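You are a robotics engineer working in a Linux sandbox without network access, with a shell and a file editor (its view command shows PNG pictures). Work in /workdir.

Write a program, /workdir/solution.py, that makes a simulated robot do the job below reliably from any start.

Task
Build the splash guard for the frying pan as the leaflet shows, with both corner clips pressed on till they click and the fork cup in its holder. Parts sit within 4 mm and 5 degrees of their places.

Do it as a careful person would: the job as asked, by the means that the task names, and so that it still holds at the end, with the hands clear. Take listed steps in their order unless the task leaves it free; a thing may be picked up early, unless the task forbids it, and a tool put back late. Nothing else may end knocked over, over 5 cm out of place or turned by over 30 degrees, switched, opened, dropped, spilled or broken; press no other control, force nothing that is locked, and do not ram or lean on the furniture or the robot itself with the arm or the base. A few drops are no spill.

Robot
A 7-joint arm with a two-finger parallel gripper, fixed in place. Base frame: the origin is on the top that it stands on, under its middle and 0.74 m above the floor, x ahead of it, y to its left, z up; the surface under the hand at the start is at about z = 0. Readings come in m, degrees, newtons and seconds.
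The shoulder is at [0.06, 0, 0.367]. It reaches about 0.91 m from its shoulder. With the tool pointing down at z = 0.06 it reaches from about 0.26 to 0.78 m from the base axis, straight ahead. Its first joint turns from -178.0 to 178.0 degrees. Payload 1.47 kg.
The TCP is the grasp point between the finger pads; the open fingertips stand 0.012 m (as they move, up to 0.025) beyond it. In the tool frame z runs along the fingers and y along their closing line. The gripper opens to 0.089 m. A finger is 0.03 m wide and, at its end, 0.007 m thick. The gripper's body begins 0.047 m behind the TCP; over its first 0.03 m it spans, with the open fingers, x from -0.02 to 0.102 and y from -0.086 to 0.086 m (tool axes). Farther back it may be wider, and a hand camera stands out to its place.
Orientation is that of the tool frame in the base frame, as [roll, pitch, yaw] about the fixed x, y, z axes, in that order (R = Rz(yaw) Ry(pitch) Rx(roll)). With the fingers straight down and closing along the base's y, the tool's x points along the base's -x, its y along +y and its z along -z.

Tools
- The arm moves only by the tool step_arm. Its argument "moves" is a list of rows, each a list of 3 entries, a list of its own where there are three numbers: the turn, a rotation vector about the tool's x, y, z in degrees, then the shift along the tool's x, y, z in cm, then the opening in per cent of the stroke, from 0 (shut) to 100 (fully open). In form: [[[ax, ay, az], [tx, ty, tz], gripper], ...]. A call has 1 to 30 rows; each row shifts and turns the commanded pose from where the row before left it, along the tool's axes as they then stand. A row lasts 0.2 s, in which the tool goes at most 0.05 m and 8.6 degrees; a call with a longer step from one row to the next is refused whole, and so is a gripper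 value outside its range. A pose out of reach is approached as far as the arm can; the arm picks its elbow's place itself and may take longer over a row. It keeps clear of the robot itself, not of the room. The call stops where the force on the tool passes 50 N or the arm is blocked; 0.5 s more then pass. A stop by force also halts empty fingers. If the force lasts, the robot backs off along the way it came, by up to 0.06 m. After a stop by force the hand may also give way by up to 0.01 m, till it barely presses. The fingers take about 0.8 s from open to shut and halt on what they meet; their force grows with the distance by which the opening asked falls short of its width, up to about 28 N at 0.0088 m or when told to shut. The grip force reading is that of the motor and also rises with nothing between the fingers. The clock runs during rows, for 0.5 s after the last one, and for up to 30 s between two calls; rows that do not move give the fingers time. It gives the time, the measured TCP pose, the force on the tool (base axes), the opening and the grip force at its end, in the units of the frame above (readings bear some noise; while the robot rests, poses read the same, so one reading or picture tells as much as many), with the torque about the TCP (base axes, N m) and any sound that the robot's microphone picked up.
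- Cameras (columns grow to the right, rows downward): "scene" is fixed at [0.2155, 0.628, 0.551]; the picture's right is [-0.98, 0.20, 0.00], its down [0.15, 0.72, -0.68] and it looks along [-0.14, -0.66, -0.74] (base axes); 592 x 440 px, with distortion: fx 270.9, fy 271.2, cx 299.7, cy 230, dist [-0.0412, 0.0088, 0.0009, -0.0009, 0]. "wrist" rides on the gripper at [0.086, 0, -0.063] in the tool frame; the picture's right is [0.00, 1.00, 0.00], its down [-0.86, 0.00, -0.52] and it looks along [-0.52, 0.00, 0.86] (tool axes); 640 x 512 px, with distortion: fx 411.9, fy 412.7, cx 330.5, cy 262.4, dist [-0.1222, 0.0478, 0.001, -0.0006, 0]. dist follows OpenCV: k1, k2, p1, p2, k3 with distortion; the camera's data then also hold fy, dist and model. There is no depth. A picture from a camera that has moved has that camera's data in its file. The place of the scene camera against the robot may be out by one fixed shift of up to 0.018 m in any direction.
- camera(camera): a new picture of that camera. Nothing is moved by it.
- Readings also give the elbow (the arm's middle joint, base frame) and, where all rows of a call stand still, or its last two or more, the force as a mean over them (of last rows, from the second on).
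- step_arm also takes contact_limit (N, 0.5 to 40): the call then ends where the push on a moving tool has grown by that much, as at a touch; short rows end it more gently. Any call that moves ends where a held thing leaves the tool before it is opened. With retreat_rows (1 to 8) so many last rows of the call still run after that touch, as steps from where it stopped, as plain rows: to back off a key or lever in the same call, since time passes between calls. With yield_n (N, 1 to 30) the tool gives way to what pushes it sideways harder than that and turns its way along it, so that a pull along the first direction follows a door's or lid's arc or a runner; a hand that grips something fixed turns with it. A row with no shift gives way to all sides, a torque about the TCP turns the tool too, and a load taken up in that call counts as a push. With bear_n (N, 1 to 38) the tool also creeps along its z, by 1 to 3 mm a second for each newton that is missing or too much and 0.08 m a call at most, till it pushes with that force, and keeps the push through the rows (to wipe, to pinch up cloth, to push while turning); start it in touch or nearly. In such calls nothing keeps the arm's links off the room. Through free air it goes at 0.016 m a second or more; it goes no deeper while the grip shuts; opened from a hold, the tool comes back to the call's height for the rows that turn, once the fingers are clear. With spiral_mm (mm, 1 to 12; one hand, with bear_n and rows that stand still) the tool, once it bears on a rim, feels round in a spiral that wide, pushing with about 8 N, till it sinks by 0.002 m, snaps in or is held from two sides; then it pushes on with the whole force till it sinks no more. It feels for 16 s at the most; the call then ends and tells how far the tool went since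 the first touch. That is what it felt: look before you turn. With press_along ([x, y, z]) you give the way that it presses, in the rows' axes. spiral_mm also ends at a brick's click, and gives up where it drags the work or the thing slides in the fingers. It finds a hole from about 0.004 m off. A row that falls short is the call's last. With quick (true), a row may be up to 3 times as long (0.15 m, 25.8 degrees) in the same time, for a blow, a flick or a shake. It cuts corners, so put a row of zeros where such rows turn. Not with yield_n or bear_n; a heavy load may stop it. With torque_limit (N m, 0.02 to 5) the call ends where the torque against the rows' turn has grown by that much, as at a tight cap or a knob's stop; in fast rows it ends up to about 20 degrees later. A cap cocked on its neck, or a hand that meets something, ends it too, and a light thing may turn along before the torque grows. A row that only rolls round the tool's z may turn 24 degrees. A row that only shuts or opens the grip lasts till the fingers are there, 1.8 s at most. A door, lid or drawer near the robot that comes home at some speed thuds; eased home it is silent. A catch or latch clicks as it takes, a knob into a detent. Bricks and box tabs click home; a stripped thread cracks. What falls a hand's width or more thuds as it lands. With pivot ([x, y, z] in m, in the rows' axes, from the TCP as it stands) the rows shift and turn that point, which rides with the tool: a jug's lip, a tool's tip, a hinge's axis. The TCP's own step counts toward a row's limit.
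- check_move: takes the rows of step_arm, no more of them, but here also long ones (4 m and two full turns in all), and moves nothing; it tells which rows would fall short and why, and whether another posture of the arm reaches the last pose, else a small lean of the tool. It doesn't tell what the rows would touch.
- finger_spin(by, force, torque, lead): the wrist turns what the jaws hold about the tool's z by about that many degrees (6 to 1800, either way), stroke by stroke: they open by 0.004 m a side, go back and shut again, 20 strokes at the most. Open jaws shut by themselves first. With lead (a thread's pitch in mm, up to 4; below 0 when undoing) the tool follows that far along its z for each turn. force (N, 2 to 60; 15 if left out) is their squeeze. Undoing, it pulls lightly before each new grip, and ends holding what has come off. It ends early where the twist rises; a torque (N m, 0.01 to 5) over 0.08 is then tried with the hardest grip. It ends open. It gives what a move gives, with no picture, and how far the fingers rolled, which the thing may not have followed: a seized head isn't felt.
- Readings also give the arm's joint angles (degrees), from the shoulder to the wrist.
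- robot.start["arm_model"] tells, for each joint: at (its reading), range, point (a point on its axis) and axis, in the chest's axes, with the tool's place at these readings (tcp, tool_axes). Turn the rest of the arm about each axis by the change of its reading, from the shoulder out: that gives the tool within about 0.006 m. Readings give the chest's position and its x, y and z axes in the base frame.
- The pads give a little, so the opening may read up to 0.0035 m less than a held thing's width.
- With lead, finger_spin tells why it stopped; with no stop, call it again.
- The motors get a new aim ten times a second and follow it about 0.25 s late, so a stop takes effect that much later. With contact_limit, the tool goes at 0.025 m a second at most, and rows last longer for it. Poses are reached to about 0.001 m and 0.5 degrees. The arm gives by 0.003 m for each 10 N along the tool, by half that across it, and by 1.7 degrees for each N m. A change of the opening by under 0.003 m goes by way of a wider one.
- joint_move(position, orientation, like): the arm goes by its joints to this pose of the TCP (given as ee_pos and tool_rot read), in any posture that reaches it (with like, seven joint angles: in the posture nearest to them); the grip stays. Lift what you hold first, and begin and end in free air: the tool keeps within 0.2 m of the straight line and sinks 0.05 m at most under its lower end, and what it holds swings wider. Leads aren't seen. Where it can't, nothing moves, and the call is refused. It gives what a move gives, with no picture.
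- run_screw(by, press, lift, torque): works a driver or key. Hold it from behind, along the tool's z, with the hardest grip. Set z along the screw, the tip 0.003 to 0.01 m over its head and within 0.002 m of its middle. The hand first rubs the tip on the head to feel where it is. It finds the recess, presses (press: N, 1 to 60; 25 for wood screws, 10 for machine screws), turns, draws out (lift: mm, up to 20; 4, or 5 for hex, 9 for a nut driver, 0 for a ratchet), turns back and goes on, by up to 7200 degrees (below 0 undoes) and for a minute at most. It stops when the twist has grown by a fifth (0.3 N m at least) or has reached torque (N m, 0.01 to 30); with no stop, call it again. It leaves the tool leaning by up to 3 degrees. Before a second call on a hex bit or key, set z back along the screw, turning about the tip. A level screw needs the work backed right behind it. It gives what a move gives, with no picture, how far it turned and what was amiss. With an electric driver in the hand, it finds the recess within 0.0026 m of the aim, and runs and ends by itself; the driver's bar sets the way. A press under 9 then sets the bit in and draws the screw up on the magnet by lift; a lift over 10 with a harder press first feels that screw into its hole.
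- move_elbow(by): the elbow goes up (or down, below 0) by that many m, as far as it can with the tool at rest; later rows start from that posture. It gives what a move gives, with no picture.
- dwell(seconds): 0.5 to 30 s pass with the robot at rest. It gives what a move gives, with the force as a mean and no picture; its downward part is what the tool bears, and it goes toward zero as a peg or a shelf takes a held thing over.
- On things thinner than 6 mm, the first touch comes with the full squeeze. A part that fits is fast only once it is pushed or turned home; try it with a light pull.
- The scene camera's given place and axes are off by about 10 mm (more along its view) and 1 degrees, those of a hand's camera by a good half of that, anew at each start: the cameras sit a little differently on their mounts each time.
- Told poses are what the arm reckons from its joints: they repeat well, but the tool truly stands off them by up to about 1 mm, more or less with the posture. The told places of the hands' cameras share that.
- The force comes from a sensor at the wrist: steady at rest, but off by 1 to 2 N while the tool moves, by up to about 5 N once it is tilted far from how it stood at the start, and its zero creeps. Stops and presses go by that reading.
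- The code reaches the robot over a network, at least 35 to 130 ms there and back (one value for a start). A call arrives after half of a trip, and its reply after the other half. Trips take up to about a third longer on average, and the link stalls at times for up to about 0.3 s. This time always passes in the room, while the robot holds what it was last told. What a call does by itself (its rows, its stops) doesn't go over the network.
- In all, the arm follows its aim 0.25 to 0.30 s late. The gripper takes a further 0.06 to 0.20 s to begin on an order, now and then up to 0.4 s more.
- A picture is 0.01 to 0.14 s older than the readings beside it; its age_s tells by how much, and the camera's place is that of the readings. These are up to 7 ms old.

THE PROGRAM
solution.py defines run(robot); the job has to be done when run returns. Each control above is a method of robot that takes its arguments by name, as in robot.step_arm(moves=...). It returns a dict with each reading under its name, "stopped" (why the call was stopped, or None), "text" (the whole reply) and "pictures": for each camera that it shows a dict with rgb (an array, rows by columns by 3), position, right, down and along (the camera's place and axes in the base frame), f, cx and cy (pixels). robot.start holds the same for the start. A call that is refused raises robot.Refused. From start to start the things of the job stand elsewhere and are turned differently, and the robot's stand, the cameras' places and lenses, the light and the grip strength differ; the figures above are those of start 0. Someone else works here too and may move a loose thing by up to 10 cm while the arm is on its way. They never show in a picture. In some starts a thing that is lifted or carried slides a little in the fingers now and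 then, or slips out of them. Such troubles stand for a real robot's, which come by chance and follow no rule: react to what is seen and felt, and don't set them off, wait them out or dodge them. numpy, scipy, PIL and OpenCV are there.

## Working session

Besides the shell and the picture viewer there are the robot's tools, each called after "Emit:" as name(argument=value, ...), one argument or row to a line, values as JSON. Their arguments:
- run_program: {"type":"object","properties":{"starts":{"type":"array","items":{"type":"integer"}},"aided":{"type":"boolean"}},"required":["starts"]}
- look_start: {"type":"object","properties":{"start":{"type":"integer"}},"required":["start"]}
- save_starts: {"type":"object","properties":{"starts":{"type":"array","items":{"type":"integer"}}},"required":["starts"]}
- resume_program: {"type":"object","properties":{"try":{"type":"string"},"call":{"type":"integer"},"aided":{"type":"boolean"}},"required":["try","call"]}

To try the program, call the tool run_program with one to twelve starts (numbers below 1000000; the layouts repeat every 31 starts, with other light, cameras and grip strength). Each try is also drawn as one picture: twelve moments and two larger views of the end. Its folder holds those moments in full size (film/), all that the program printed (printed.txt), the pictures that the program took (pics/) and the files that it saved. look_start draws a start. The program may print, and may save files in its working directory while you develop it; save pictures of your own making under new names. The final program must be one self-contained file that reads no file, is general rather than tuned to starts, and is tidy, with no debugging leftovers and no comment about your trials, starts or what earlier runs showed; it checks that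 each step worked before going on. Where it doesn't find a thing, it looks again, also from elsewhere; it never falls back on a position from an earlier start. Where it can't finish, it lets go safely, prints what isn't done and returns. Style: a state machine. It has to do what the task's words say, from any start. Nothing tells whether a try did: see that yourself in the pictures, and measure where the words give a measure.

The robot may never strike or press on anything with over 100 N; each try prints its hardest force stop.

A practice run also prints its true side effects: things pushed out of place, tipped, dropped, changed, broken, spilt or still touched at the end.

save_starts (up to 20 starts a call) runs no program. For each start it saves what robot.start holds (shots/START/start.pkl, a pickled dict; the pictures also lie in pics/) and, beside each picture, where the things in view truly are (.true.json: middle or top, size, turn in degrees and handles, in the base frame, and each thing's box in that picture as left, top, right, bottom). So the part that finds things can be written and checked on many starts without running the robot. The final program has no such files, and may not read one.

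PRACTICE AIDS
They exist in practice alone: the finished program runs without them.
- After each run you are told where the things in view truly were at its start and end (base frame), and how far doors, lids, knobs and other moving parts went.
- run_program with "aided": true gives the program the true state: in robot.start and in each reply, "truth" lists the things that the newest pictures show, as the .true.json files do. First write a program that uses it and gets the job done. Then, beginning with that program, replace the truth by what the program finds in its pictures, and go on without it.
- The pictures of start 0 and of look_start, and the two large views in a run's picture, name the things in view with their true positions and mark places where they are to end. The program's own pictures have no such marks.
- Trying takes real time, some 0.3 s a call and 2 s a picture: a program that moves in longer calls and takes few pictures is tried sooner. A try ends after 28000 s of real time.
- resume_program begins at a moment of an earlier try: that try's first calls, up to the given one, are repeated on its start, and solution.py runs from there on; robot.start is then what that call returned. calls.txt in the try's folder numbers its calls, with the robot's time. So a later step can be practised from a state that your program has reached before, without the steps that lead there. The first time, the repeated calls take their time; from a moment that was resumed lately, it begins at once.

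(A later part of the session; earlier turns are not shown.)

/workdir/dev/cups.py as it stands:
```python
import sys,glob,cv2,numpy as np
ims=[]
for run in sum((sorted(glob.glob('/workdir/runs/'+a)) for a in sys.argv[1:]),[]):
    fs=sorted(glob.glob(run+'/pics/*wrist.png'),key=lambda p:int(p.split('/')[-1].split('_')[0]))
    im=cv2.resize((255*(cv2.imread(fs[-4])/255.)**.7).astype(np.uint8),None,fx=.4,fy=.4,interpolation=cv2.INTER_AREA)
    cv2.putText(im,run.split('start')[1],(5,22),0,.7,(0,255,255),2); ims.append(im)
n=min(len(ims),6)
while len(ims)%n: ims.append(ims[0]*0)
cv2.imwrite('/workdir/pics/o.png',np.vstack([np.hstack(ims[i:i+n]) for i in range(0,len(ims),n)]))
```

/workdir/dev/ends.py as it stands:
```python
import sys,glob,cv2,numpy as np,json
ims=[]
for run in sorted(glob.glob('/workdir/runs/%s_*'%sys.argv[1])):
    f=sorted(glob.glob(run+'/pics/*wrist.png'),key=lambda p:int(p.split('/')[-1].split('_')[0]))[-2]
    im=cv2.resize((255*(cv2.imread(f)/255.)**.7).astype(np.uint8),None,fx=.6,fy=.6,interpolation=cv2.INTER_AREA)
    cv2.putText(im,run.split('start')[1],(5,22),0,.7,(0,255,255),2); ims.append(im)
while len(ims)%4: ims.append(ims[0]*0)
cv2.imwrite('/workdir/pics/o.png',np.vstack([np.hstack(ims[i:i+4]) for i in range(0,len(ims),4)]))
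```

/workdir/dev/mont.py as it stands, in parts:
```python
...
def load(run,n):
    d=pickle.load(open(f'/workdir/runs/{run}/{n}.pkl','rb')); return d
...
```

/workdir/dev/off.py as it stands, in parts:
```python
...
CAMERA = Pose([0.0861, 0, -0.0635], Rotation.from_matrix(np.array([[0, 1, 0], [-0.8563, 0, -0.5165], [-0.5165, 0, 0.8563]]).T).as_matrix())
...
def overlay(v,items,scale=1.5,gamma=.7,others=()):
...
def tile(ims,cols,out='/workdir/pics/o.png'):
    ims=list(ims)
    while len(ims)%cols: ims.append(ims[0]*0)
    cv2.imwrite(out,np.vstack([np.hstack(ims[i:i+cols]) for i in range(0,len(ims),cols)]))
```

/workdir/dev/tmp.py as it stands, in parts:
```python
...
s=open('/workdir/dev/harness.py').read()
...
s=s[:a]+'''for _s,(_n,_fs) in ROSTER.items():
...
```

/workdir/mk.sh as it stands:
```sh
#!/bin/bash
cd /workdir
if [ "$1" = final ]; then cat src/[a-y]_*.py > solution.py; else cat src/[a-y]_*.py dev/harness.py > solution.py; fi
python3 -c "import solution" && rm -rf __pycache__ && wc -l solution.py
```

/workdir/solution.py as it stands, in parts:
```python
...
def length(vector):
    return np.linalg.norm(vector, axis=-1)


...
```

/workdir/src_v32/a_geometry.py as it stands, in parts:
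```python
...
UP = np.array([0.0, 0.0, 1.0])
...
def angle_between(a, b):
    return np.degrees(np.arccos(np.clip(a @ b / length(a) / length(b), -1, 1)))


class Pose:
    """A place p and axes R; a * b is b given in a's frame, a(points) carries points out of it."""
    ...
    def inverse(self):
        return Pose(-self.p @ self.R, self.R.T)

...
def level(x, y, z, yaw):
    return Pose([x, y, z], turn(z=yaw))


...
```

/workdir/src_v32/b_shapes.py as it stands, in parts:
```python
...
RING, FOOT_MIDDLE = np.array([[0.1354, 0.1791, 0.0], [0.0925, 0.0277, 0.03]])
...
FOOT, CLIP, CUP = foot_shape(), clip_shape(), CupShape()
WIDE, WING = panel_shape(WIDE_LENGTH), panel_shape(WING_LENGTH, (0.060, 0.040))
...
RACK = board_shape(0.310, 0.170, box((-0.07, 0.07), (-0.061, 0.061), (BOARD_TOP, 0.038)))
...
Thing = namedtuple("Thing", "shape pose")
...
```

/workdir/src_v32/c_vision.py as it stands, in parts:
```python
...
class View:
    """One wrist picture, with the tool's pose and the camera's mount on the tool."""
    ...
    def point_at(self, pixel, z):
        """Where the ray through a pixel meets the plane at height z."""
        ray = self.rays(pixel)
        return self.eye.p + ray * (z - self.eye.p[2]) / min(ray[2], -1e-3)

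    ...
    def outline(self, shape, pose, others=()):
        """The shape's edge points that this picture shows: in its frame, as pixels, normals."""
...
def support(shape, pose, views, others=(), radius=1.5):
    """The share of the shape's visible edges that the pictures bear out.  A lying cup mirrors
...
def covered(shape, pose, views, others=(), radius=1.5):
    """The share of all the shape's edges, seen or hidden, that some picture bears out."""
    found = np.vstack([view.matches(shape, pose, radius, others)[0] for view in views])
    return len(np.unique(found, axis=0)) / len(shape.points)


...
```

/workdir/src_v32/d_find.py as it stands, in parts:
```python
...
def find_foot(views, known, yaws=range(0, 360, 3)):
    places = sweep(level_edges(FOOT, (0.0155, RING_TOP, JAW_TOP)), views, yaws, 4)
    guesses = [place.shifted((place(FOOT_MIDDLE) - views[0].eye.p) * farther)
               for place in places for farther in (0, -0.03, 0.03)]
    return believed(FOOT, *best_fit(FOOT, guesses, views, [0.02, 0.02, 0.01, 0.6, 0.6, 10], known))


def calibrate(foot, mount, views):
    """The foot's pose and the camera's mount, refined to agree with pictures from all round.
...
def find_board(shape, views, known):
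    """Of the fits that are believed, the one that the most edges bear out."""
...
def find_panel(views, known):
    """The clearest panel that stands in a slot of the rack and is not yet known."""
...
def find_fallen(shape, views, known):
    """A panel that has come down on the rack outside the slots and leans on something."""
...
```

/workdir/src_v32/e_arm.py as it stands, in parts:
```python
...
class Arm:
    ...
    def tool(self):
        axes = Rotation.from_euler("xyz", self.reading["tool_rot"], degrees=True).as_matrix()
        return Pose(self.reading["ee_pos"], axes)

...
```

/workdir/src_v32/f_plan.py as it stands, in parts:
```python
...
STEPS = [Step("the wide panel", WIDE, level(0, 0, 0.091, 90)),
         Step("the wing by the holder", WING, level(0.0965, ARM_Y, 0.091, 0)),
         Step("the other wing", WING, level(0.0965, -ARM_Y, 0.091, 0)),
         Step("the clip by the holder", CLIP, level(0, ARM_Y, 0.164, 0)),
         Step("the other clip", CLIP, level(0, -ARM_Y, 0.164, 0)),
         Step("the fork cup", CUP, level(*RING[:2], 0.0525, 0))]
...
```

```bash
cd /workdir && ./mk.sh final && cat > dev/pv.py <<'E'
exec(open('/workdir/dev/off.py').read())
import json
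def pics(run): return sorted(int(f.split('/')[-1].split('_')[0]) for f in glob.glob(f'/workdir/runs/{run}/pics/*_wrist.png'))
def cams(run): return [int(l.split()[0]) for l in open(f'/workdir/runs/{run}/calls.txt') if l.strip().endswith('camera')]
def pv(run,n,mount=CAMERA,width=.0887):
    f=f'/workdir/runs/{run}/pics/{n:03d}_wrist'; p=json.load(open(f+'.json')); p['rgb']=cv2.imread(f+'.png')[:,:,::-1].copy()
    eye=Pose(p['position'],Rotation.from_matrix(np.c_[p['right'],p['down'],p['along']]).as_matrix())
    v=View(p,eye*CAMERA.inverse(),mount,width); v.rgb=p['rgb']; v.name=str(n); return v
E
cat > /tmp/t.py <<'E'
exec(open('/workdir/dev/pv.py').read())
run='035_start1002'; N=pics(run); C=cams(run); print(len(N),len(C),N[:12],C[:12])
vs=[pv(run,n) for n in N[1:9]]
foot=find_foot(vs[:1],[]); pose,m=calibrate(level(*foot.pose.p[:2],0,foot.pose.yaw),CAMERA,vs); print(pose(FOOT_MIDDLE),support(FOOT,pose,vs))
K=[Thing(FOOT,pose)]; K.append(find_board(RACK,vs,K)); K+=[Thing(s.shape,pose*s.place) for s in STEPS[:2]]
idx=[n for n in N if 176<=n<=260]; print(idx); ims=[]
for a in range(0,len(idx)-1):
  for k in (2,4):
    w=[pv(run,n,m) for n in idx[a:a+k]]
    t=find_panel(w,K)
    if t:
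        print(idx[a:a+k],t.shape is WING,t.pose.p,round(t.pose.tilt),[round(support(*t,[v],K),2) for v in w],round(covered(*t,w,K),2),flush=True)
        if len(ims)<3: ims.append(overlay(max(w,key=lambda v:len(v.outline(*t,K)[0])),[t],.8,others=K))
if ims: tile(ims,3)
E
OMP_NUM_THREADS=1 timeout 500 python3 /tmp/t.py
```

```text
1772 solution.py
189 188 [0, 5, 9, 12, 16, 19, 23, 26, 30, 34, 41, 46] [4, 7, 10, 13, 16, 19, 22, 25, 28, 33, 37, 40]
[0.3  0.33 0.03] 0.7838431142982585
[179, 182, 188, 192, 195, 198, 207, 212, 215, 218, 221, 225, 228, 234, 239, 242, 245, 249, 252, 255, 259]
[179, 182] True [0.32 0.01 0.08] 3 [np.float64(0.7), np.float64(0.93)] 0.62
[179, 182, 188, 192] True [0.32 0.01 0.08] 2 [np.float64(0.3), np.float64(0.78), np.float64(0.97), np.float64(0.5)] 0.56
[182, 188] True [0.32 0.01 0.08] 2 [np.float64(0.82), np.float64(0.96)] 0.57
```

```bash
cd /workdir && cmp solution.py dev/final_v32.py && sed -i 's/^idx=.*; ims=\[\]/idx=[n for n,c in zip(N[1:],C) if 176<=c<=330]; print(idx[0],idx[-1],len(idx)); ims=[]/; s/; print(len(N),len(C),N\[:12\],C\[:12\])//' /tmp/t.py && OMP_NUM_THREADS=1 timeout 550 python3 /tmp/t.py | sed 's/np.float64//g'
```

```text
[0.3  0.33 0.03] 0.7838431142982585
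207 370 46
```

```bash
cd /workdir && cat > /tmp/t.py <<'E'
exec(open('/workdir/dev/pv.py').read())
run='035_start1002'; N=pics(run); C=cams(run); at=dict(zip(C,N[1:]))
vs=[pv(run,n) for n in N[1:9]]
foot=find_foot(vs[:1],[]); pose,m=calibrate(level(*foot.pose.p[:2],0,foot.pose.yaw),CAMERA,vs)
K=[Thing(FOOT,pose)]; K.append(find_board(RACK,vs,K)); K+=[Thing(s.shape,pose*s.place) for s in STEPS[:2]]
cs=[c for c in C if 176<=c<=200]; print(cs)
for c in cs: v=pv(run,at[c],m); print(c,v.tool.p*1000,round(angle_between(v.tool.R[:,2],-UP)),'looks at',v.point_at(v.centre,.06)*1000)
w=[pv(run,at[c],m) for c in cs[-5:-1]]
t=find_fallen(WING,w,K); print(t and (t.pose.p*1000,t.pose.tilt,support(*t,w,K),covered(*t,w,K)))
tile([overlay(v,[t] if t else [],.8,others=K) for v in w[-2:]+[pv(run,at[200],m,.018)]],3)
E
OMP_NUM_THREADS=1 timeout 550 python3 /tmp/t.py
```

```text
[176, 180, 183, 186, 189, 192, 195, 200]
176 [310.58 367.73 370.49] 10 looks at [305.67 445.69  60.  ]
180 [373.74 137.69 388.92] 10 looks at [294.23 170.12  60.  ]
183 [293.82 239.1  389.11] 10 looks at [305.43 153.04  60.  ]
186 [ 367.09 -139.43  327.8 ] 10 looks at [344.92 -80.43  60.  ]
189 [388.12 -12.45 327.69] 10 looks at [348.14 -61.03  60.  ]
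192 [ 366.53 -139.75  328.16] 10 looks at [344.44 -79.96  60.  ]
195 [388.2  -12.33 327.8 ] 10 looks at [348.86 -61.67  60.  ]
200 [385.36 132.34 238.15] 52 looks at [341.36 316.16  60.  ]
None
```

View /workdir/pics/o.png

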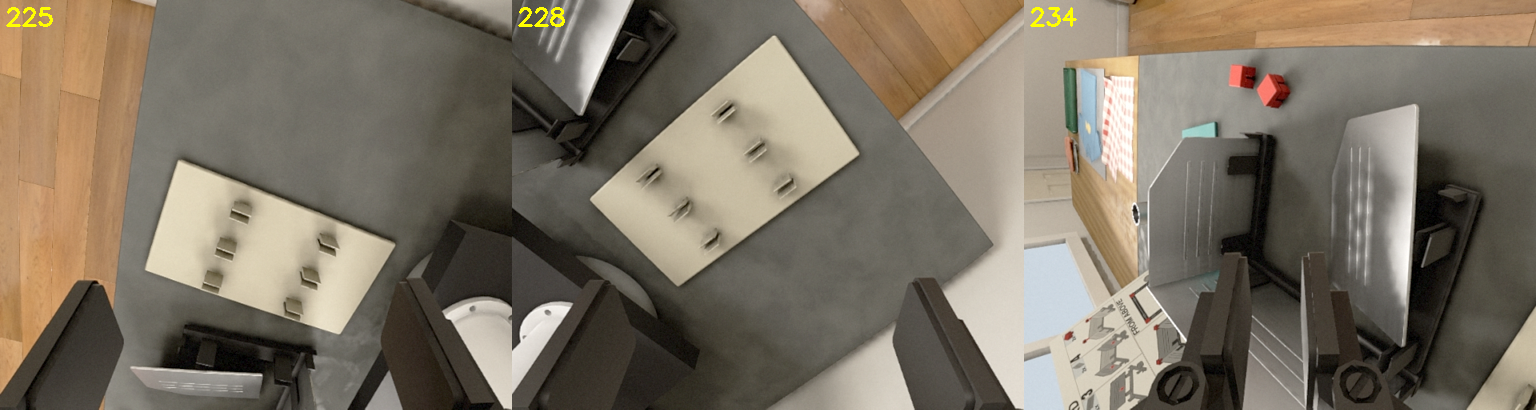

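Emit:
run_program(
  starts=[1012,1013,1014,1015,1016,1017,1018,1019,1020,1021,1022,1023],
)

```text
start 1012: the program ran to its end; ended at 336 s after 170 calls; force stops 0; side effects: none; picture: runs/037_start1012/film.png
truly, at the start (base frame, m): splash guard foot middle [0.35, 0.278, 0.033], turned 90.0 degrees; wide guard panel middle [0.363, -0.075, 0.083], turned -1.0 degrees; guard wing middle [0.364, -0.02, 0.083], turned 179.0 degrees; guard wing middle [0.366, 0.035, 0.083], turned 179.0 degrees; fork cup middle [0.245, 0.56, 0.046], turned 19.0 degrees; corner clip middle [0.499, 0.194, 0.012], turned 5.0 degrees; corner clip middle [0.269, 0.724, 0.012], turned -71.0 degrees; slotted panel board middle [0.364, -0.023, 0.019], turned 89.0 degrees
truly, at the end (base frame, m): splash guard foot middle [0.35, 0.278, 0.033], turned 90.0 degrees; wide guard panel middle [0.258, 0.251, 0.091], turned 90.0 degrees; guard wing middle [0.355, 0.116, 0.091], turned 180.0 degrees; guard wing middle [0.355, 0.386, 0.091], turned 180.0 degrees; fork cup middle [0.394, 0.431, 0.053], turned -22.0 degrees; corner clip middle [0.258, 0.386, 0.164], turned 0.0 degrees; corner clip middle [0.257, 0.116, 0.164], turned 0.0 degrees
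The splash guard is built.

start 1013: the program ran to its end; ended at 480 s after 223 calls; force stops 0; side effects: none; picture: runs/037_start1013/film.png
truly, at the start (base frame, m): splash guard foot middle [0.352, 0.298, 0.033], turned -17.0 degrees; wide guard panel middle [0.323, -0.013, 0.083], turned 0.0 degrees; guard wing middle [0.323, 0.042, 0.083], turned -180.0 degrees; guard wing middle [0.323, 0.097, 0.083], turned -180.0 degrees; fork cup middle [0.453, 0.592, 0.043], turned -133.0 degrees; corner clip middle [0.328, 0.502, 0.012], turned 90.0 degrees; corner clip middle [0.44, 0.711, 0.012], turned 176.0 degrees; teal clip board middle [0.298, 0.61, 0.004], turned 95.0 degrees; splash guard leaflet middle [-0.032, 0.575, 0.133], turned 95.0 degrees
truly, at the end (base frame, m): splash guard foot middle [0.352, 0.298, 0.033], turned -17.0 degrees; wide guard panel middle [0.354, 0.394, 0.091], turned -17.0 degrees; guard wing middle [0.196, 0.342, 0.091], turned 73.0 degrees; guard wing middle [0.453, 0.261, 0.091], turned 73.0 degrees; fork cup middle [0.483, 0.212, 0.053], turned -111.0 degrees; corner clip middle [0.483, 0.353, 0.164], turned 73.0 degrees; corner clip middle [0.225, 0.434, 0.164], turned 162.0 degrees
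grip: the clip by the holder is not where it was
The splash guard is built.

start 1014: the program ran to its end; ended at 636 s after 317 calls; force stops 0; side effects: none; picture: runs/037_start1014/film.png
truly, at the start (base frame, m): splash guard foot middle [0.298, 0.235, 0.033], turned 91.0 degrees; wide guard panel middle [0.319, -0.134, 0.083], turned -7.0 degrees; guard wing middle [0.325, -0.079, 0.083], turned 173.0 degrees; guard wing middle [0.332, -0.025, 0.083], turned 173.0 degrees; fork cup middle [0.458, 0.218, 0.043], turned 46.0 degrees; corner clip middle [0.375, 0.629, 0.012], turned 3.0 degrees; corner clip middle [0.464, 0.482, 0.012], turned 20.0 degrees; splash guard leaflet middle [-0.05, 0.459, 0.133], turned 89.0 degrees; teal clip board middle [0.302, 0.51, 0.004], turned 93.0 degrees
truly, at the end (base frame, m): splash guard foot middle [0.298, 0.235, 0.033], turned 91.0 degrees; wide guard panel middle [0.207, 0.206, 0.091], turned 91.0 degrees; guard wing middle [0.307, 0.073, 0.091], turned -179.0 degrees; guard wing middle [0.3, 0.343, 0.091], turned -178.0 degrees; fork cup middle [0.337, 0.389, 0.053], turned 92.0 degrees; corner clip middle [0.21, 0.071, 0.164], turned -88.0 degrees; corner clip middle [0.204, 0.341, 0.164], turned 91.0 degrees
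seat: the wing by the holder does not go into its place
carry: the wing by the holder has slipped out of the fingers
carry: the other wing has slipped out of the fingers
grip: the clip by the holder is not where it was
carry: the held thing left the tool; the commanded pose is now the measured one
The splash guard is built.

start 1015: the program ran to its end; ended at 337 s after 171 calls; force stops 0; side effects: none; picture: runs/037_start1015/film.png
truly, at the start (base frame, m): splash guard foot middle [0.306, 0.279, 0.033], turned 90.0 degrees; wide guard panel middle [0.326, -0.063, 0.083], turned -3.0 degrees; guard wing middle [0.329, -0.008, 0.083], turned 177.0 degrees; guard wing middle [0.332, 0.047, 0.083], turned 177.0 degrees; fork cup middle [0.409, 0.646, 0.046], turned 156.0 degrees; corner clip middle [0.467, 0.564, 0.012], turned -110.0 degrees; corner clip middle [0.452, 0.216, 0.012], turned 4.0 degrees; teal clip board middle [0.327, 0.564, 0.004], turned 85.0 degrees; splash guard leaflet middle [-0.068, 0.511, 0.133], turned 77.0 degrees
truly, at the end (base frame, m): splash guard foot middle [0.306, 0.279, 0.033], turned 90.0 degrees; wide guard panel middle [0.214, 0.251, 0.091], turned 90.0 degrees; guard wing middle [0.312, 0.117, 0.091], turned -180.0 degrees; guard wing middle [0.311, 0.386, 0.091], turned -180.0 degrees; fork cup middle [0.349, 0.431, 0.053], turned -49.0 degrees; corner clip middle [0.215, 0.116, 0.164], turned 0.0 degrees; corner clip middle [0.214, 0.386, 0.164], turned 90.0 degrees
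The splash guard is built.

start 1016: the program ran to its end; ended at 339 s after 171 calls; force stops 0; side effects: none; picture: runs/037_start1016/film.png
truly, at the start (base frame, m): splash guard foot middle [0.347, 0.184, 0.033], turned 89.0 degrees; wide guard panel middle [0.374, -0.187, 0.083], turned 6.0 degrees; guard wing middle [0.368, -0.132, 0.083], turned -174.0 degrees; guard wing middle [0.362, -0.077, 0.083], turned -174.0 degrees; fork cup middle [0.414, 0.62, 0.043], turned 26.0 degrees; corner clip middle [0.503, 0.21, 0.012], turned 48.0 degrees; corner clip middle [0.519, 0.383, 0.012], turned 65.0 degrees; slotted panel board middle [0.368, -0.135, 0.019], turned 96.0 degrees
truly, at the end (base frame, m): splash guard foot middle [0.347, 0.184, 0.033], turned 89.0 degrees; wide guard panel middle [0.254, 0.158, 0.091], turned 89.0 degrees; guard wing middle [0.348, 0.021, 0.091], turned 179.0 degrees; guard wing middle [0.353, 0.291, 0.091], turned 179.0 degrees; fork cup middle [0.393, 0.334, 0.053], turned -65.0 degrees; corner clip middle [0.256, 0.293, 0.164], turned 89.0 degrees; corner clip middle [0.251, 0.023, 0.164], turned -1.0 degrees
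The splash guard is built.

start 1017: the program ran to its end; ended at 373 s after 191 calls; force stops 0; side effects: none; picture: runs/037_start1017/film.png
truly, at the start (base frame, m): splash guard foot middle [0.277, 0.23, 0.033], turned -78.0 degrees; wide guard panel middle [0.305, -0.128, 0.083], turned 1.0 degrees; guard wing middle [0.303, -0.073, 0.083], turned -179.0 degrees; guard wing middle [0.302, -0.018, 0.083], turned -179.0 degrees; fork cup middle [0.193, 0.51, 0.043], turned 178.0 degrees; corner clip middle [0.471, 0.172, 0.012], turned 12.0 degrees; corner clip middle [0.408, 0.547, 0.02], turned 86.0 degrees; splash guard leaflet middle [-0.066, 0.455, 0.133], turned 98.0 degrees; teal clip board middle [0.347, 0.526, 0.004], turned 79.0 degrees
truly, at the end (base frame, m): splash guard foot middle [0.277, 0.23, 0.033], turned -78.0 degrees; wide guard panel middle [0.361, 0.275, 0.091], turned 102.0 degrees; guard wing middle [0.239, 0.388, 0.091], turned 12.0 degrees; guard wing middle [0.294, 0.124, 0.091], turned 12.0 degrees; fork cup middle [0.266, 0.074, 0.053], turned 145.0 degrees; corner clip middle [0.334, 0.408, 0.164], turned 12.0 degrees; corner clip middle [0.388, 0.143, 0.164], turned 102.0 degrees
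grip: the fork cup is not where it was
The splash guard is built.

start 1018: the program ran to its end; ended at 405 s after 206 calls; force stops 0; side effects: none; picture: runs/037_start1018/film.png
truly, at the start (base frame, m): splash guard foot middle [0.386, 0.216, 0.033], turned 3.0 degrees; wide guard panel middle [0.378, -0.085, 0.083], turned -9.0 degrees; guard wing middle [0.386, -0.03, 0.083], turned 171.0 degrees; guard wing middle [0.395, 0.024, 0.083], turned 171.0 degrees; fork cup middle [0.516, 0.427, 0.043], turned 169.0 degrees; corner clip middle [0.362, 0.392, 0.012], turned 156.0 degrees; corner clip middle [0.385, 0.674, 0.012], turned 171.0 degrees; splash guard leaflet middle [0.022, 0.5, 0.133], turned 105.0 degrees; teal clip board middle [0.35, 0.548, 0.004], turned 85.0 degrees
truly, at the end (base frame, m): splash guard foot middle [0.386, 0.216, 0.033], turned 3.0 degrees; wide guard panel middle [0.352, 0.308, 0.091], turned 3.0 degrees; guard wing middle [0.224, 0.203, 0.091], turned 93.0 degrees; guard wing middle [0.493, 0.218, 0.091], turned 93.0 degrees; fork cup middle [0.539, 0.182, 0.053], turned 172.0 degrees; corner clip middle [0.487, 0.317, 0.164], turned -177.0 degrees; corner clip middle [0.217, 0.302, 0.164], turned 93.0 degrees; slotted panel board middle [0.386, -0.033, 0.019], turned 81.0 degrees
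carry: the other wing has slid in the fingers
The splash guard is built.

start 1019: the program ran to its end; ended at 348 s after 183 calls; force stops 0; side effects: none; picture: runs/037_start1019/film.png
truly, at the start (base frame, m): splash guard foot middle [0.364, 0.169, 0.033], turned 85.0 degrees; wide guard panel middle [0.378, -0.181, 0.083], turned 3.0 degrees; guard wing middle [0.375, -0.126, 0.083], turned -177.0 degrees; guard wing middle [0.373, -0.071, 0.083], turned -177.0 degrees; fork cup middle [0.22, 0.5, 0.024], turned 87.0 degrees; corner clip middle [0.529, 0.231, 0.012], turned 37.0 degrees; corner clip middle [0.423, 0.563, 0.012], turned 43.0 degrees; teal clip board middle [0.375, 0.453, 0.004], turned 87.0 degrees; splash guard leaflet middle [0.006, 0.445, 0.133], turned 88.0 degrees
truly, at the end (base frame, m): splash guard foot middle [0.364, 0.169, 0.033], turned 85.0 degrees; wide guard panel middle [0.27, 0.149, 0.091], turned 85.0 degrees; guard wing middle [0.355, 0.007, 0.091], turned 175.0 degrees; guard wing middle [0.378, 0.276, 0.091], turned 175.0 degrees; fork cup middle [0.419, 0.317, 0.053], turned 165.0 degrees; corner clip middle [0.259, 0.015, 0.164], turned -5.0 degrees; corner clip middle [0.282, 0.284, 0.164], turned -4.0 degrees
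The splash guard is built.

start 1020: the program ran to its end; ended at 342 s after 169 calls; force stops 0; side effects: none; picture: runs/037_start1020/film.png
truly, at the start (base frame, m): splash guard foot middle [0.346, 0.263, 0.033], turned 89.0 degrees; wide guard panel middle [0.355, -0.083, 0.083], turned -4.0 degrees; guard wing middle [0.359, -0.028, 0.083], turned 176.0 degrees; guard wing middle [0.362, 0.027, 0.083], turned 176.0 degrees; fork cup middle [0.2, 0.502, 0.043], turned 135.0 degrees; corner clip middle [0.349, 0.708, 0.012], turned 97.0 degrees; corner clip middle [0.512, 0.459, 0.012], turned -11.0 degrees; splash guard leaflet middle [0.007, 0.514, 0.133], turned 101.0 degrees; teal clip board middle [0.37, 0.558, 0.004], turned 90.0 degrees
truly, at the end (base frame, m): splash guard foot middle [0.346, 0.263, 0.033], turned 89.0 degrees; wide guard panel middle [0.254, 0.237, 0.091], turned 89.0 degrees; guard wing middle [0.349, 0.1, 0.091], turned 179.0 degrees; guard wing middle [0.352, 0.371, 0.091], turned 179.0 degrees; fork cup middle [0.391, 0.414, 0.053], turned 104.0 degrees; corner clip middle [0.252, 0.102, 0.164], turned -91.0 degrees; corner clip middle [0.256, 0.372, 0.164], turned 0.0 degrees
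The splash guard is built.

start 1021: the program ran to its end; ended at 336 s after 170 calls; force stops 0; side effects: none; picture: runs/037_start1021/film.png
truly, at the start (base frame, m): splash guard foot middle [0.301, 0.232, 0.033], turned 90.0 degrees; wide guard panel middle [0.327, -0.125, 0.083], turned -3.0 degrees; guard wing middle [0.331, -0.07, 0.083], turned 177.0 degrees; guard wing middle [0.334, -0.015, 0.083], turned 177.0 degrees; fork cup middle [0.466, 0.447, 0.043], turned -132.0 degrees; corner clip middle [0.346, 0.714, 0.012], turned -148.0 degrees; corner clip middle [0.272, 0.669, 0.012], turned -51.0 degrees; teal clip board middle [0.32, 0.508, 0.004], turned 90.0 degrees; splash guard leaflet middle [-0.069, 0.482, 0.133], turned 87.0 degrees
truly, at the end (base frame, m): splash guard foot middle [0.301, 0.232, 0.033], turned 90.0 degrees; wide guard panel middle [0.209, 0.204, 0.091], turned 90.0 degrees; guard wing middle [0.307, 0.069, 0.091], turned -180.0 degrees; guard wing middle [0.306, 0.34, 0.091], turned -180.0 degrees; fork cup middle [0.344, 0.383, 0.053], turned -131.0 degrees; corner clip middle [0.209, 0.069, 0.164], turned 90.0 degrees; corner clip middle [0.209, 0.339, 0.164], turned -90.0 degrees
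The splash guard is built.

start 1022: the program ran to its end; ended at 435 s after 227 calls; force stops 0; side effects: none; picture: runs/037_start1022/film.png
truly, at the start (base frame, m): splash guard foot middle [0.35, 0.278, 0.033], turned 90.0 degrees; wide guard panel middle [0.351, -0.088, 0.083], turned -9.0 degrees; guard wing middle [0.36, -0.034, 0.083], turned 171.0 degrees; guard wing middle [0.369, 0.021, 0.083], turned 171.0 degrees; fork cup middle [0.515, 0.532, 0.043], turned 176.0 degrees; corner clip middle [0.405, 0.521, 0.02], turned 75.0 degrees; corner clip middle [0.511, 0.353, 0.012], turned 101.0 degrees; slotted panel board middle [0.36, -0.036, 0.019], turned 81.0 degrees
truly, at the end (base frame, m): splash guard foot middle [0.35, 0.278, 0.033], turned 90.0 degrees; wide guard panel middle [0.258, 0.252, 0.091], turned 90.0 degrees; guard wing middle [0.355, 0.116, 0.091], turned 180.0 degrees; guard wing middle [0.355, 0.386, 0.091], turned -180.0 degrees; fork cup middle [0.394, 0.43, 0.053], turned 116.0 degrees; corner clip middle [0.259, 0.117, 0.164], turned 91.0 degrees; corner clip middle [0.258, 0.387, 0.164], turned 90.0 degrees
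seat: the wide panel has slipped out of the fingers
carry: the wing by the holder has slipped out of the fingers
carry: the other clip has slipped out of the fingers
The splash guard is built.

start 1023: the program ran to its end; ended at 333 s after 169 calls; force stops 0; side effects: none; picture: runs/037_start1023/film.png
truly, at the start (base frame, m): splash guard foot middle [0.35, 0.228, 0.033], turned 90.0 degrees; wide guard panel middle [0.383, -0.115, 0.083], turned 2.0 degrees; guard wing middle [0.38, -0.06, 0.083], turned -178.0 degrees; guard wing middle [0.378, -0.005, 0.083], turned -178.0 degrees; fork cup middle [0.514, 0.417, 0.043], turned -136.0 degrees; corner clip middle [0.425, 0.476, 0.02], turned 83.0 degrees; corner clip middle [0.219, 0.468, 0.012], turned -19.0 degrees; teal clip board middle [0.37, 0.508, 0.004], turned 90.0 degrees; splash guard leaflet middle [0.029, 0.47, 0.133], turned 85.0 degrees
truly, at the end (base frame, m): splash guard foot middle [0.35, 0.228, 0.033], turned 90.0 degrees; wide guard panel middle [0.258, 0.202, 0.091], turned 90.0 degrees; guard wing middle [0.354, 0.066, 0.091], turned 180.0 degrees; guard wing middle [0.355, 0.336, 0.091], turned 180.0 degrees; fork cup middle [0.393, 0.38, 0.053], turned -152.0 degrees; corner clip middle [0.258, 0.067, 0.164], turned 0.0 degrees; corner clip middle [0.258, 0.337, 0.164], turned 0.0 degrees; slotted panel board middle [0.381, -0.063, 0.019], turned 92.0 degrees
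The splash guard is built.
```

```bash
cd /workdir && cmp solution.py dev/final_v32.py && cat > /tmp/m.py <<'E'
exec(open('/workdir/dev/off.py').read())
D={1012:([.35,.278,90],[[.258,.251],[.355,.386],[.355,.116],[.258,.386],[.257,.116],[.394,.431]]),
1013:([.352,.298,-17],[[.354,.394],[.453,.261],[.196,.342],[.483,.353],[.225,.434],[.483,.212]]),
1014:([.298,.235,91],[[.207,.206],[.3,.343],[.307,.073],[.204,.341],[.21,.071],[.337,.389]]),
1015:([.306,.279,90],[[.214,.251],[.311,.386],[.312,.117],[.214,.386],[.215,.116],[.349,.431]]),
1016:([.347,.184,89],[[.254,.158],[.353,.291],[.348,.021],[.256,.293],[.251,.023],[.393,.334]]),
1017:([.277,.23,-78],[[.361,.275],[.294,.124],[.239,.388],[.388,.143],[.334,.408],[.266,.074]]),
1018:([.386,.216,3],[[.352,.308],[.493,.218],[.224,.203],[.487,.317],[.217,.302],[.539,.182]]),
1019:([.364,.169,85],[[.27,.149],[.378,.276],[.355,.007],[.282,.284],[.259,.015],[.419,.317]]),
1020:([.346,.263,89],[[.254,.237],[.352,.371],[.349,.1],[.256,.372],[.252,.102],[.391,.414]]),
1021:([.301,.232,90],[[.209,.204],[.306,.34],[.307,.069],[.209,.339],[.209,.069],[.344,.383]]),
1022:([.35,.278,90],[[.258,.252],[.355,.386],[.355,.116],[.258,.387],[.259,.117],[.394,.43]]),
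1023:([.35,.228,90],[[.258,.202],[.355,.336],[.354,.066],[.258,.337],[.258,.067],[.393,.38]])}
for k,((x,y,a),P) in D.items():
    f=level(x,y,0,a-90)*Pose([-.0925,-.0277,0])
    print(k,[round(1000*float(length(f(s.place.p)[:2]-p)),1) for s,p in zip(STEPS,P)])
E
python3 /tmp/m.py; python3 dev/cups.py '037_*'; cp pics/o.png pics/cups037.png; python3 dev/ends.py 037
```

```text
1012 [0.9, 1.2, 1.2, 0.9, 0.9, 1.9]
1013 [1.5, 1.9, 0.8, 2.5, 1.5, 1.4]
1014 [1.0, 0.7, 2.2, 0.5, 1.7, 2.3]
1015 [0.6, 1.0, 2.1, 0.6, 1.5, 0.6]
1016 [0.1, 0.2, 0.3, 0.4, 0.7, 0.8]
1017 [1.5, 1.4, 0.4, 2.2, 0.5, 1.1]
1018 [1.8, 0.5, 0.6, 3.3, 2.7, 1.0]
1019 [0.7, 0.8, 1.3, 0.8, 1.3, 1.3]
1020 [1.0, 0.8, 1.9, 0.6, 1.3, 0.7]
1021 [0.6, 1.2, 2.0, 0.6, 0.6, 0.4]
1022 [1.8, 1.2, 1.2, 1.8, 2.3, 1.3]
1023 [1.8, 1.2, 0.7, 1.8, 1.8, 0.6]
```

View /workdir/pics/o.png

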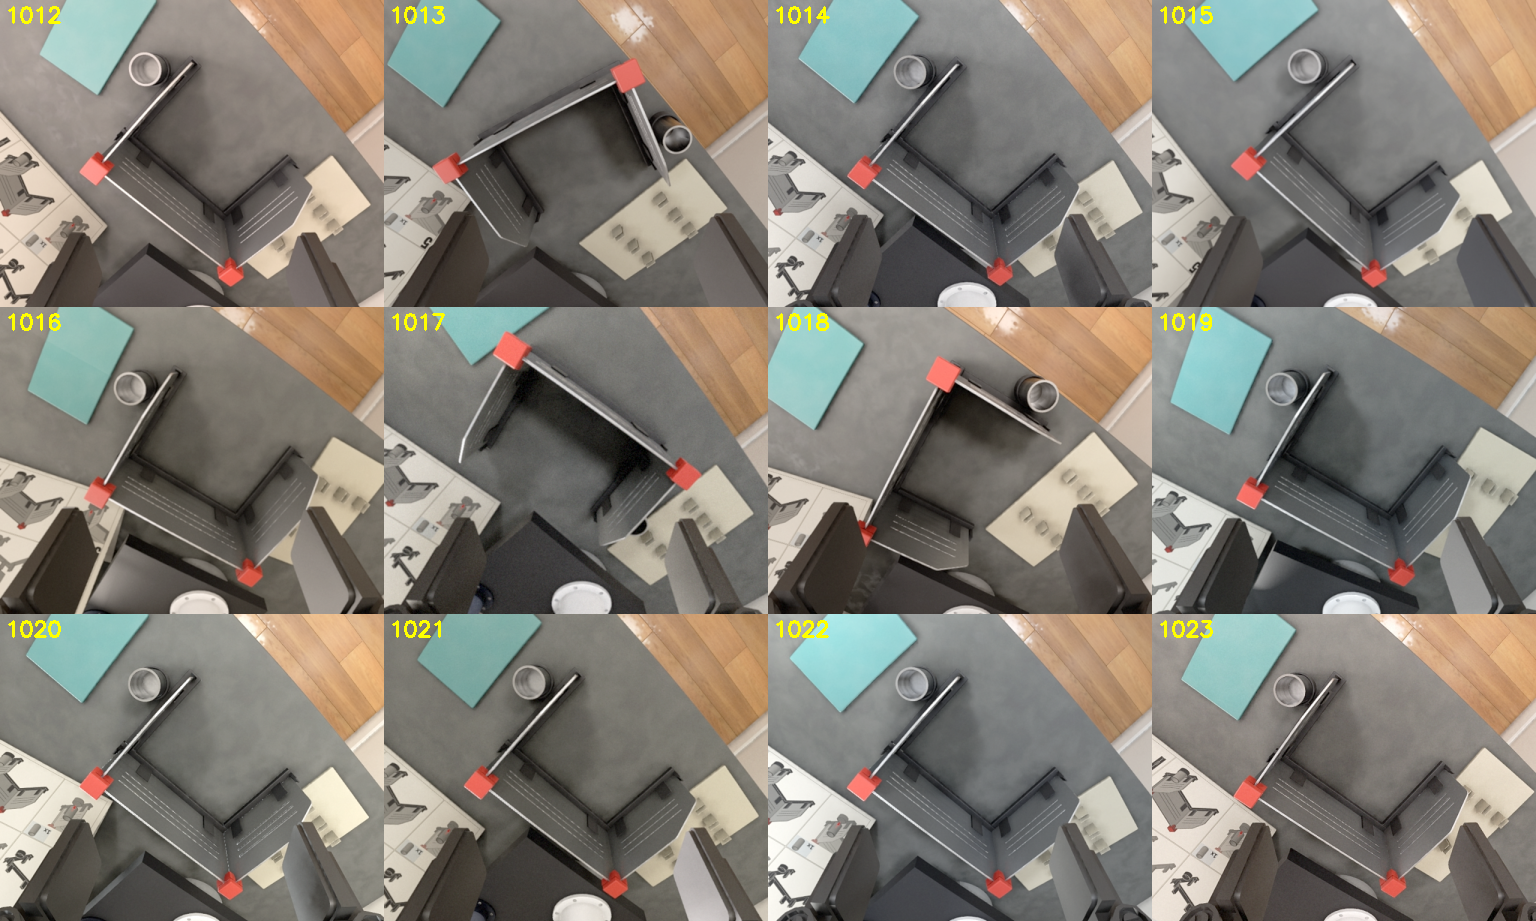

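View /workdir/pics/cups037.png

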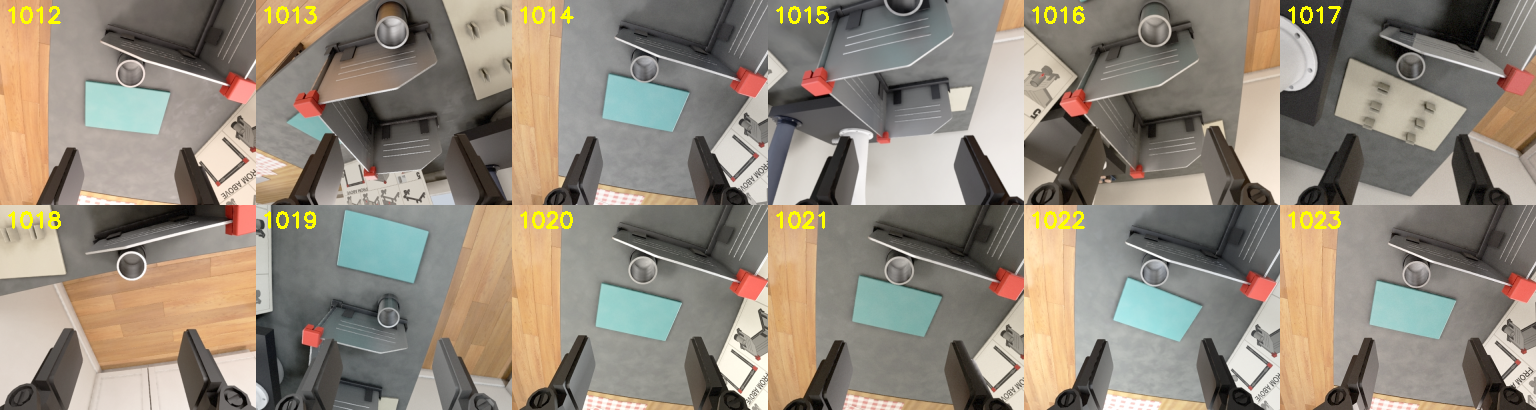

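Emit:
run_program(
  starts=[1024,1025,1026,1027,1028,1029,1030],
)

```text
start 1024: the program ran to its end; ended at 354 s after 171 calls; force stops 0; side effects: none; picture: runs/038_start1024/film.png
truly, at the start (base frame, m): splash guard foot middle [0.357, 0.285, 0.033], turned 84.0 degrees; wide guard panel middle [0.367, -0.083, 0.083], turned 0.0 degrees; guard wing middle [0.367, -0.028, 0.083], turned 180.0 degrees; guard wing middle [0.367, 0.027, 0.083], turned 180.0 degrees; fork cup middle [0.293, 0.537, 0.051], turned -56.0 degrees; corner clip middle [0.521, 0.616, 0.012], turned 144.0 degrees; corner clip middle [0.415, 0.597, 0.02], turned 97.0 degrees; slotted panel board middle [0.367, -0.03, 0.019], turned 90.0 degrees
truly, at the end (base frame, m): splash guard foot middle [0.357, 0.285, 0.033], turned 84.0 degrees; wide guard panel middle [0.262, 0.268, 0.091], turned 84.0 degrees; guard wing middle [0.344, 0.123, 0.091], turned 174.0 degrees; guard wing middle [0.374, 0.391, 0.091], turned 174.0 degrees; fork cup middle [0.418, 0.431, 0.053], turned -78.0 degrees; corner clip middle [0.248, 0.133, 0.164], turned -96.0 degrees; corner clip middle [0.277, 0.402, 0.164], turned 173.0 degrees
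The splash guard is built.

start 1025: the program ran to its end; ended at 344 s after 172 calls; force stops 0; side effects: none; picture: runs/038_start1025/film.png
truly, at the start (base frame, m): splash guard foot middle [0.312, 0.227, 0.033], turned 80.0 degrees; wide guard panel middle [0.299, -0.129, 0.083], turned -3.0 degrees; guard wing middle [0.301, -0.074, 0.083], turned 177.0 degrees; guard wing middle [0.304, -0.019, 0.083], turned 177.0 degrees; fork cup middle [0.192, 0.587, 0.043], turned -41.0 degrees; corner clip middle [0.34, 0.632, 0.012], turned -160.0 degrees; corner clip middle [0.43, 0.669, 0.012], turned 155.0 degrees; slotted panel board middle [0.301, -0.076, 0.019], turned 87.0 degrees
truly, at the end (base frame, m): splash guard foot middle [0.312, 0.227, 0.033], turned 80.0 degrees; wide guard panel middle [0.217, 0.215, 0.091], turned 81.0 degrees; guard wing middle [0.29, 0.066, 0.091], turned 171.0 degrees; guard wing middle [0.334, 0.332, 0.091], turned 171.0 degrees; fork cup middle [0.38, 0.368, 0.053], turned -96.0 degrees; corner clip middle [0.239, 0.348, 0.164], turned -99.0 degrees; corner clip middle [0.195, 0.082, 0.164], turned -100.0 degrees
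The splash guard is built.

start 1026: the program ran to its end; ended at 784 s after 412 calls; force stops 0; side effects: sg cup on the floor; picture: runs/038_start1026/film.png
truly, at the start (base frame, m): splash guard foot middle [0.264, 0.189, 0.033], turned 92.0 degrees; wide guard panel middle [0.274, -0.183, 0.083], turned 3.0 degrees; guard wing middle [0.271, -0.128, 0.083], turned -177.0 degrees; guard wing middle [0.269, -0.073, 0.083], turned -177.0 degrees; fork cup middle [0.427, 0.48, 0.043], turned 38.0 degrees; corner clip middle [0.105, 0.367, 0.012], turned -148.0 degrees; corner clip middle [0.412, 0.373, 0.012], turned 107.0 degrees; slotted panel board middle [0.271, -0.131, 0.019], turned 93.0 degrees
truly, at the end (base frame, m): splash guard foot middle [0.264, 0.189, 0.033], turned 92.0 degrees; wide guard panel middle [0.173, 0.158, 0.091], turned 92.0 degrees; guard wing middle [0.276, 0.026, 0.091], turned -178.0 degrees; guard wing middle [0.264, 0.297, 0.091], turned -178.0 degrees; fork cup middle [0.884, 0.519, -0.716], turned -134.0 degrees; corner clip middle [0.179, 0.023, 0.164], turned 92.0 degrees; corner clip middle [0.167, 0.293, 0.164], turned 92.0 degrees; slotted panel board middle [0.271, -0.129, 0.019], turned 93.0 degrees
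carry: the clip by the holder has slipped out of the fingers
carry: the fork cup has slipped out of the fingers
examine: the fork cup is not where it was
examine: the fork cup is not where it was
examine: the fork cup is not where it was
plan: there is no grip that brings the fork cup to its place
plan: there is no grip that brings the fork cup to its place
plan: there is no grip that brings the fork cup to its place
Not done: the fork cup

start 1027: the program ran to its end; ended at 340 s after 170 calls; force stops 0; side effects: none; picture: runs/038_start1027/film.png
truly, at the start (base frame, m): splash guard foot middle [0.367, 0.282, 0.033], turned 92.0 degrees; wide guard panel middle [0.344, -0.08, 0.083], turned -5.0 degrees; guard wing middle [0.349, -0.026, 0.083], turned 175.0 degrees; guard wing middle [0.354, 0.029, 0.083], turned 175.0 degrees; fork cup middle [0.286, 0.578, 0.051], turned -12.0 degrees; corner clip middle [0.36, 0.726, 0.012], turned -10.0 degrees; corner clip middle [0.516, 0.413, 0.012], turned 77.0 degrees; slotted panel board middle [0.348, -0.028, 0.019], turned 85.0 degrees
truly, at the end (base frame, m): splash guard foot middle [0.367, 0.282, 0.033], turned 92.0 degrees; wide guard panel middle [0.276, 0.251, 0.091], turned 92.0 degrees; guard wing middle [0.377, 0.12, 0.091], turned -178.0 degrees; guard wing middle [0.369, 0.39, 0.091], turned -178.0 degrees; fork cup middle [0.405, 0.435, 0.053], turned -41.0 degrees; corner clip middle [0.28, 0.116, 0.164], turned 1.0 degrees; corner clip middle [0.272, 0.386, 0.164], turned 92.0 degrees
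The splash guard is built.

start 1028: the program ran to its end; ended at 336 s after 169 calls; force stops 0; side effects: none; picture: runs/038_start1028/film.png
truly, at the start (base frame, m): splash guard foot middle [0.296, 0.322, 0.033], turned 91.0 degrees; wide guard panel middle [0.323, -0.032, 0.083], turned 3.0 degrees; guard wing middle [0.32, 0.023, 0.083], turned -177.0 degrees; guard wing middle [0.316, 0.078, 0.083], turned -177.0 degrees; fork cup middle [0.385, 0.608, 0.051], turned -130.0 degrees; corner clip middle [0.163, 0.638, 0.012], turned 111.0 degrees; corner clip middle [0.471, 0.462, 0.012], turned -121.0 degrees; splash guard leaflet middle [-0.066, 0.549, 0.133], turned 88.0 degrees
truly, at the end (base frame, m): splash guard foot middle [0.296, 0.322, 0.033], turned 91.0 degrees; wide guard panel middle [0.204, 0.294, 0.091], turned 90.0 degrees; guard wing middle [0.303, 0.159, 0.091], turned -179.0 degrees; guard wing middle [0.3, 0.429, 0.091], turned -179.0 degrees; fork cup middle [0.338, 0.474, 0.053], turned -130.0 degrees; corner clip middle [0.206, 0.159, 0.164], turned 90.0 degrees; corner clip middle [0.203, 0.429, 0.164], turned -90.0 degrees
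The splash guard is built.

start 1029: the program ran to its end; ended at 425 s after 208 calls; force stops 0; side effects: none; picture: runs/038_start1029/film.png
truly, at the start (base frame, m): splash guard foot middle [0.248, 0.272, 0.033], turned -85.0 degrees; wide guard panel middle [0.304, -0.091, 0.083], turned -2.0 degrees; guard wing middle [0.306, -0.036, 0.083], turned 178.0 degrees; guard wing middle [0.308, 0.019, 0.083], turned 178.0 degrees; fork cup middle [0.137, 0.676, 0.043], turned -89.0 degrees; corner clip middle [0.324, 0.766, 0.012], turned 18.0 degrees; corner clip middle [0.45, 0.374, 0.012], turned -25.0 degrees; slotted panel board middle [0.306, -0.039, 0.019], turned 88.0 degrees
truly, at the end (base frame, m): splash guard foot middle [0.248, 0.272, 0.033], turned -85.0 degrees; wide guard panel middle [0.337, 0.309, 0.091], turned 95.0 degrees; guard wing middle [0.229, 0.434, 0.091], turned 5.0 degrees; guard wing middle [0.254, 0.164, 0.091], turned 6.0 degrees; fork cup middle [0.219, 0.118, 0.053], turned -171.0 degrees; corner clip middle [0.325, 0.443, 0.164], turned 96.0 degrees; corner clip middle [0.349, 0.174, 0.164], turned 6.0 degrees
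carry: the wide panel has slid in the fingers
The splash guard is built.

start 1030: the program ran to its end; ended at 336 s after 169 calls; force stops 0; side effects: none; picture: runs/038_start1030/film.png
truly, at the start (base frame, m): splash guard foot middle [0.296, 0.332, 0.033], turned 89.0 degrees; wide guard panel middle [0.345, -0.045, 0.083], turned 8.0 degrees; guard wing middle [0.337, 0.009, 0.083], turned -172.0 degrees; guard wing middle [0.33, 0.064, 0.083], turned -172.0 degrees; fork cup middle [0.347, 0.734, 0.043], turned -38.0 degrees; corner clip middle [0.455, 0.352, 0.012], turned -86.0 degrees; corner clip middle [0.446, 0.548, 0.012], turned 139.0 degrees; splash guard leaflet middle [-0.066, 0.543, 0.133], turned 99.0 degrees; teal clip board middle [0.294, 0.604, 0.004], turned 88.0 degrees
truly, at the end (base frame, m): splash guard foot middle [0.296, 0.332, 0.033], turned 89.0 degrees; wide guard panel middle [0.204, 0.306, 0.091], turned 89.0 degrees; guard wing middle [0.297, 0.169, 0.091], turned 179.0 degrees; guard wing middle [0.303, 0.44, 0.091], turned 179.0 degrees; fork cup middle [0.343, 0.482, 0.053], turned -144.0 degrees; corner clip middle [0.207, 0.441, 0.164], turned -91.0 degrees; corner clip middle [0.201, 0.171, 0.164], turned 89.0 degrees
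The splash guard is built.
```

```bash
cd /workdir && cat > /tmp/m.py <<'E'
exec(open('/workdir/dev/off.py').read())
D={1024:([.357,.285,84],[[.262,.268],[.374,.391],[.344,.123],[.277,.402],[.248,.133],[.418,.431]]),
1025:([.312,.227,80],[[.217,.215],[.334,.332],[.29,.066],[.239,.348],[.195,.082],[.38,.368]]),
1027:([.367,.282,92],[[.276,.251],[.369,.39],[.377,.12],[.272,.386],[.28,.116],[.405,.435]]),
1028:([.296,.322,91],[[.204,.294],[.3,.429],[.303,.159],[.203,.429],[.206,.159],[.338,.474]]),
1029:([.248,.272,-85],[[.337,.309],[.254,.164],[.229,.434],[.349,.174],[.325,.443],[.219,.118]]),
1030:([.296,.332,89],[[.204,.306],[.303,.44],[.297,.169],[.207,.441],[.201,.171],[.343,.482]])}
for k,((x,y,a),P) in D.items():
    f=level(x,y,0,a-90)*Pose([-.0925,-.0277,0])
    print(k,[round(1000*float(length(f(s.place.p)[:2]-p)),1) for s,p in zip(STEPS,P)])
E
python3 /tmp/m.py; python3 dev/cups.py '038_start102[45789]' '038_start1030'; cp pics/o.png pics/cups038.png
awk '{t=$2+0} t>315 && t<400' runs/038_start1026/calls.txt | sed 's/ s / /' | tr '\n' ';'
cat > /tmp/t.py <<'E'
exec(open('/workdir/dev/pv.py').read())
run='038_start1026'; N=pics(run); C=cams(run); T={int(l.split()[0]):float(l.split()[1]) for l in open(f'/workdir/runs/{run}/calls.txt') if l[0].isdigit()}
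sel=[(n,c) for n,c in zip(N[1:],C) if T[c]>335][:18]; ims=[]
for n,c in sel:
    im=cv2.resize((255*(cv2.imread(f'/workdir/runs/{run}/pics/{n:03d}_wrist.png')/255.)**.7).astype(np.uint8),None,fx=.4,fy=.4,interpolation=cv2.INTER_AREA)
    cv2.putText(im,'%.0fs'%T[c],(5,22),0,.7,(0,255,255),2); ims.append(im)
tile(ims,6)
E
python3 /tmp/t.py
```

```text
1024 [0.9, 1.8, 0.2, 1.0, 0.1, 2.5]
1025 [1.2, 0.6, 2.3, 0.9, 2.5, 0.8]
1027 [0.5, 1.9, 0.6, 1.2, 0.3, 0.5]
1028 [1.3, 1.9, 0.4, 1.9, 1.3, 1.8]
1029 [1.5, 1.0, 0.9, 1.0, 1.3, 0.8]
1030 [1.0, 1.4, 0.3, 1.6, 0.3, 1.6]
154 315.6 step_arm;155 316.7 dwell;156 316.8 camera;157 318.6 step_arm;158 321.6 step_arm;159 323.7 joint_move;160 324.8 dwell;161 324.9 camera;162 326.5 step_arm;163 330.3 step_arm;164 331.8 step_arm;165 333.2 step_arm;166 334.3 dwell;167 334.4 camera;168 336.6 joint_move;169 338.5 joint_move;170 339.9 step_arm;171 346.2 step_arm;172 347.3 dwell;173 347.4 camera;174 351.8 step_arm;175 352.9 dwell;176 353.0 camera;177 355.1 step_arm;178 357.8 step_arm;179 359.3 step_arm;180 360.7 step_arm;181 362.5 step_arm;182 364.1 joint_move;183 365.2 dwell;184 365.3 camera;185 368.7 joint_move;186 369.8 dwell;187 369.9 camera;188 373.8 joint_move;189 374.9 dwell;190 375.0 camera;191 378.3 joint_move;192 379.4 dwell;193 379.5 camera;194 386.2 joint_move;195 387.3 dwell;196 387.4 camera;197 390.7 joint_move;198 391.8 dwell;199 391.9 camera;200 398.3 joint_move;201 399.4 dwell;202 399.5 camera;
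```

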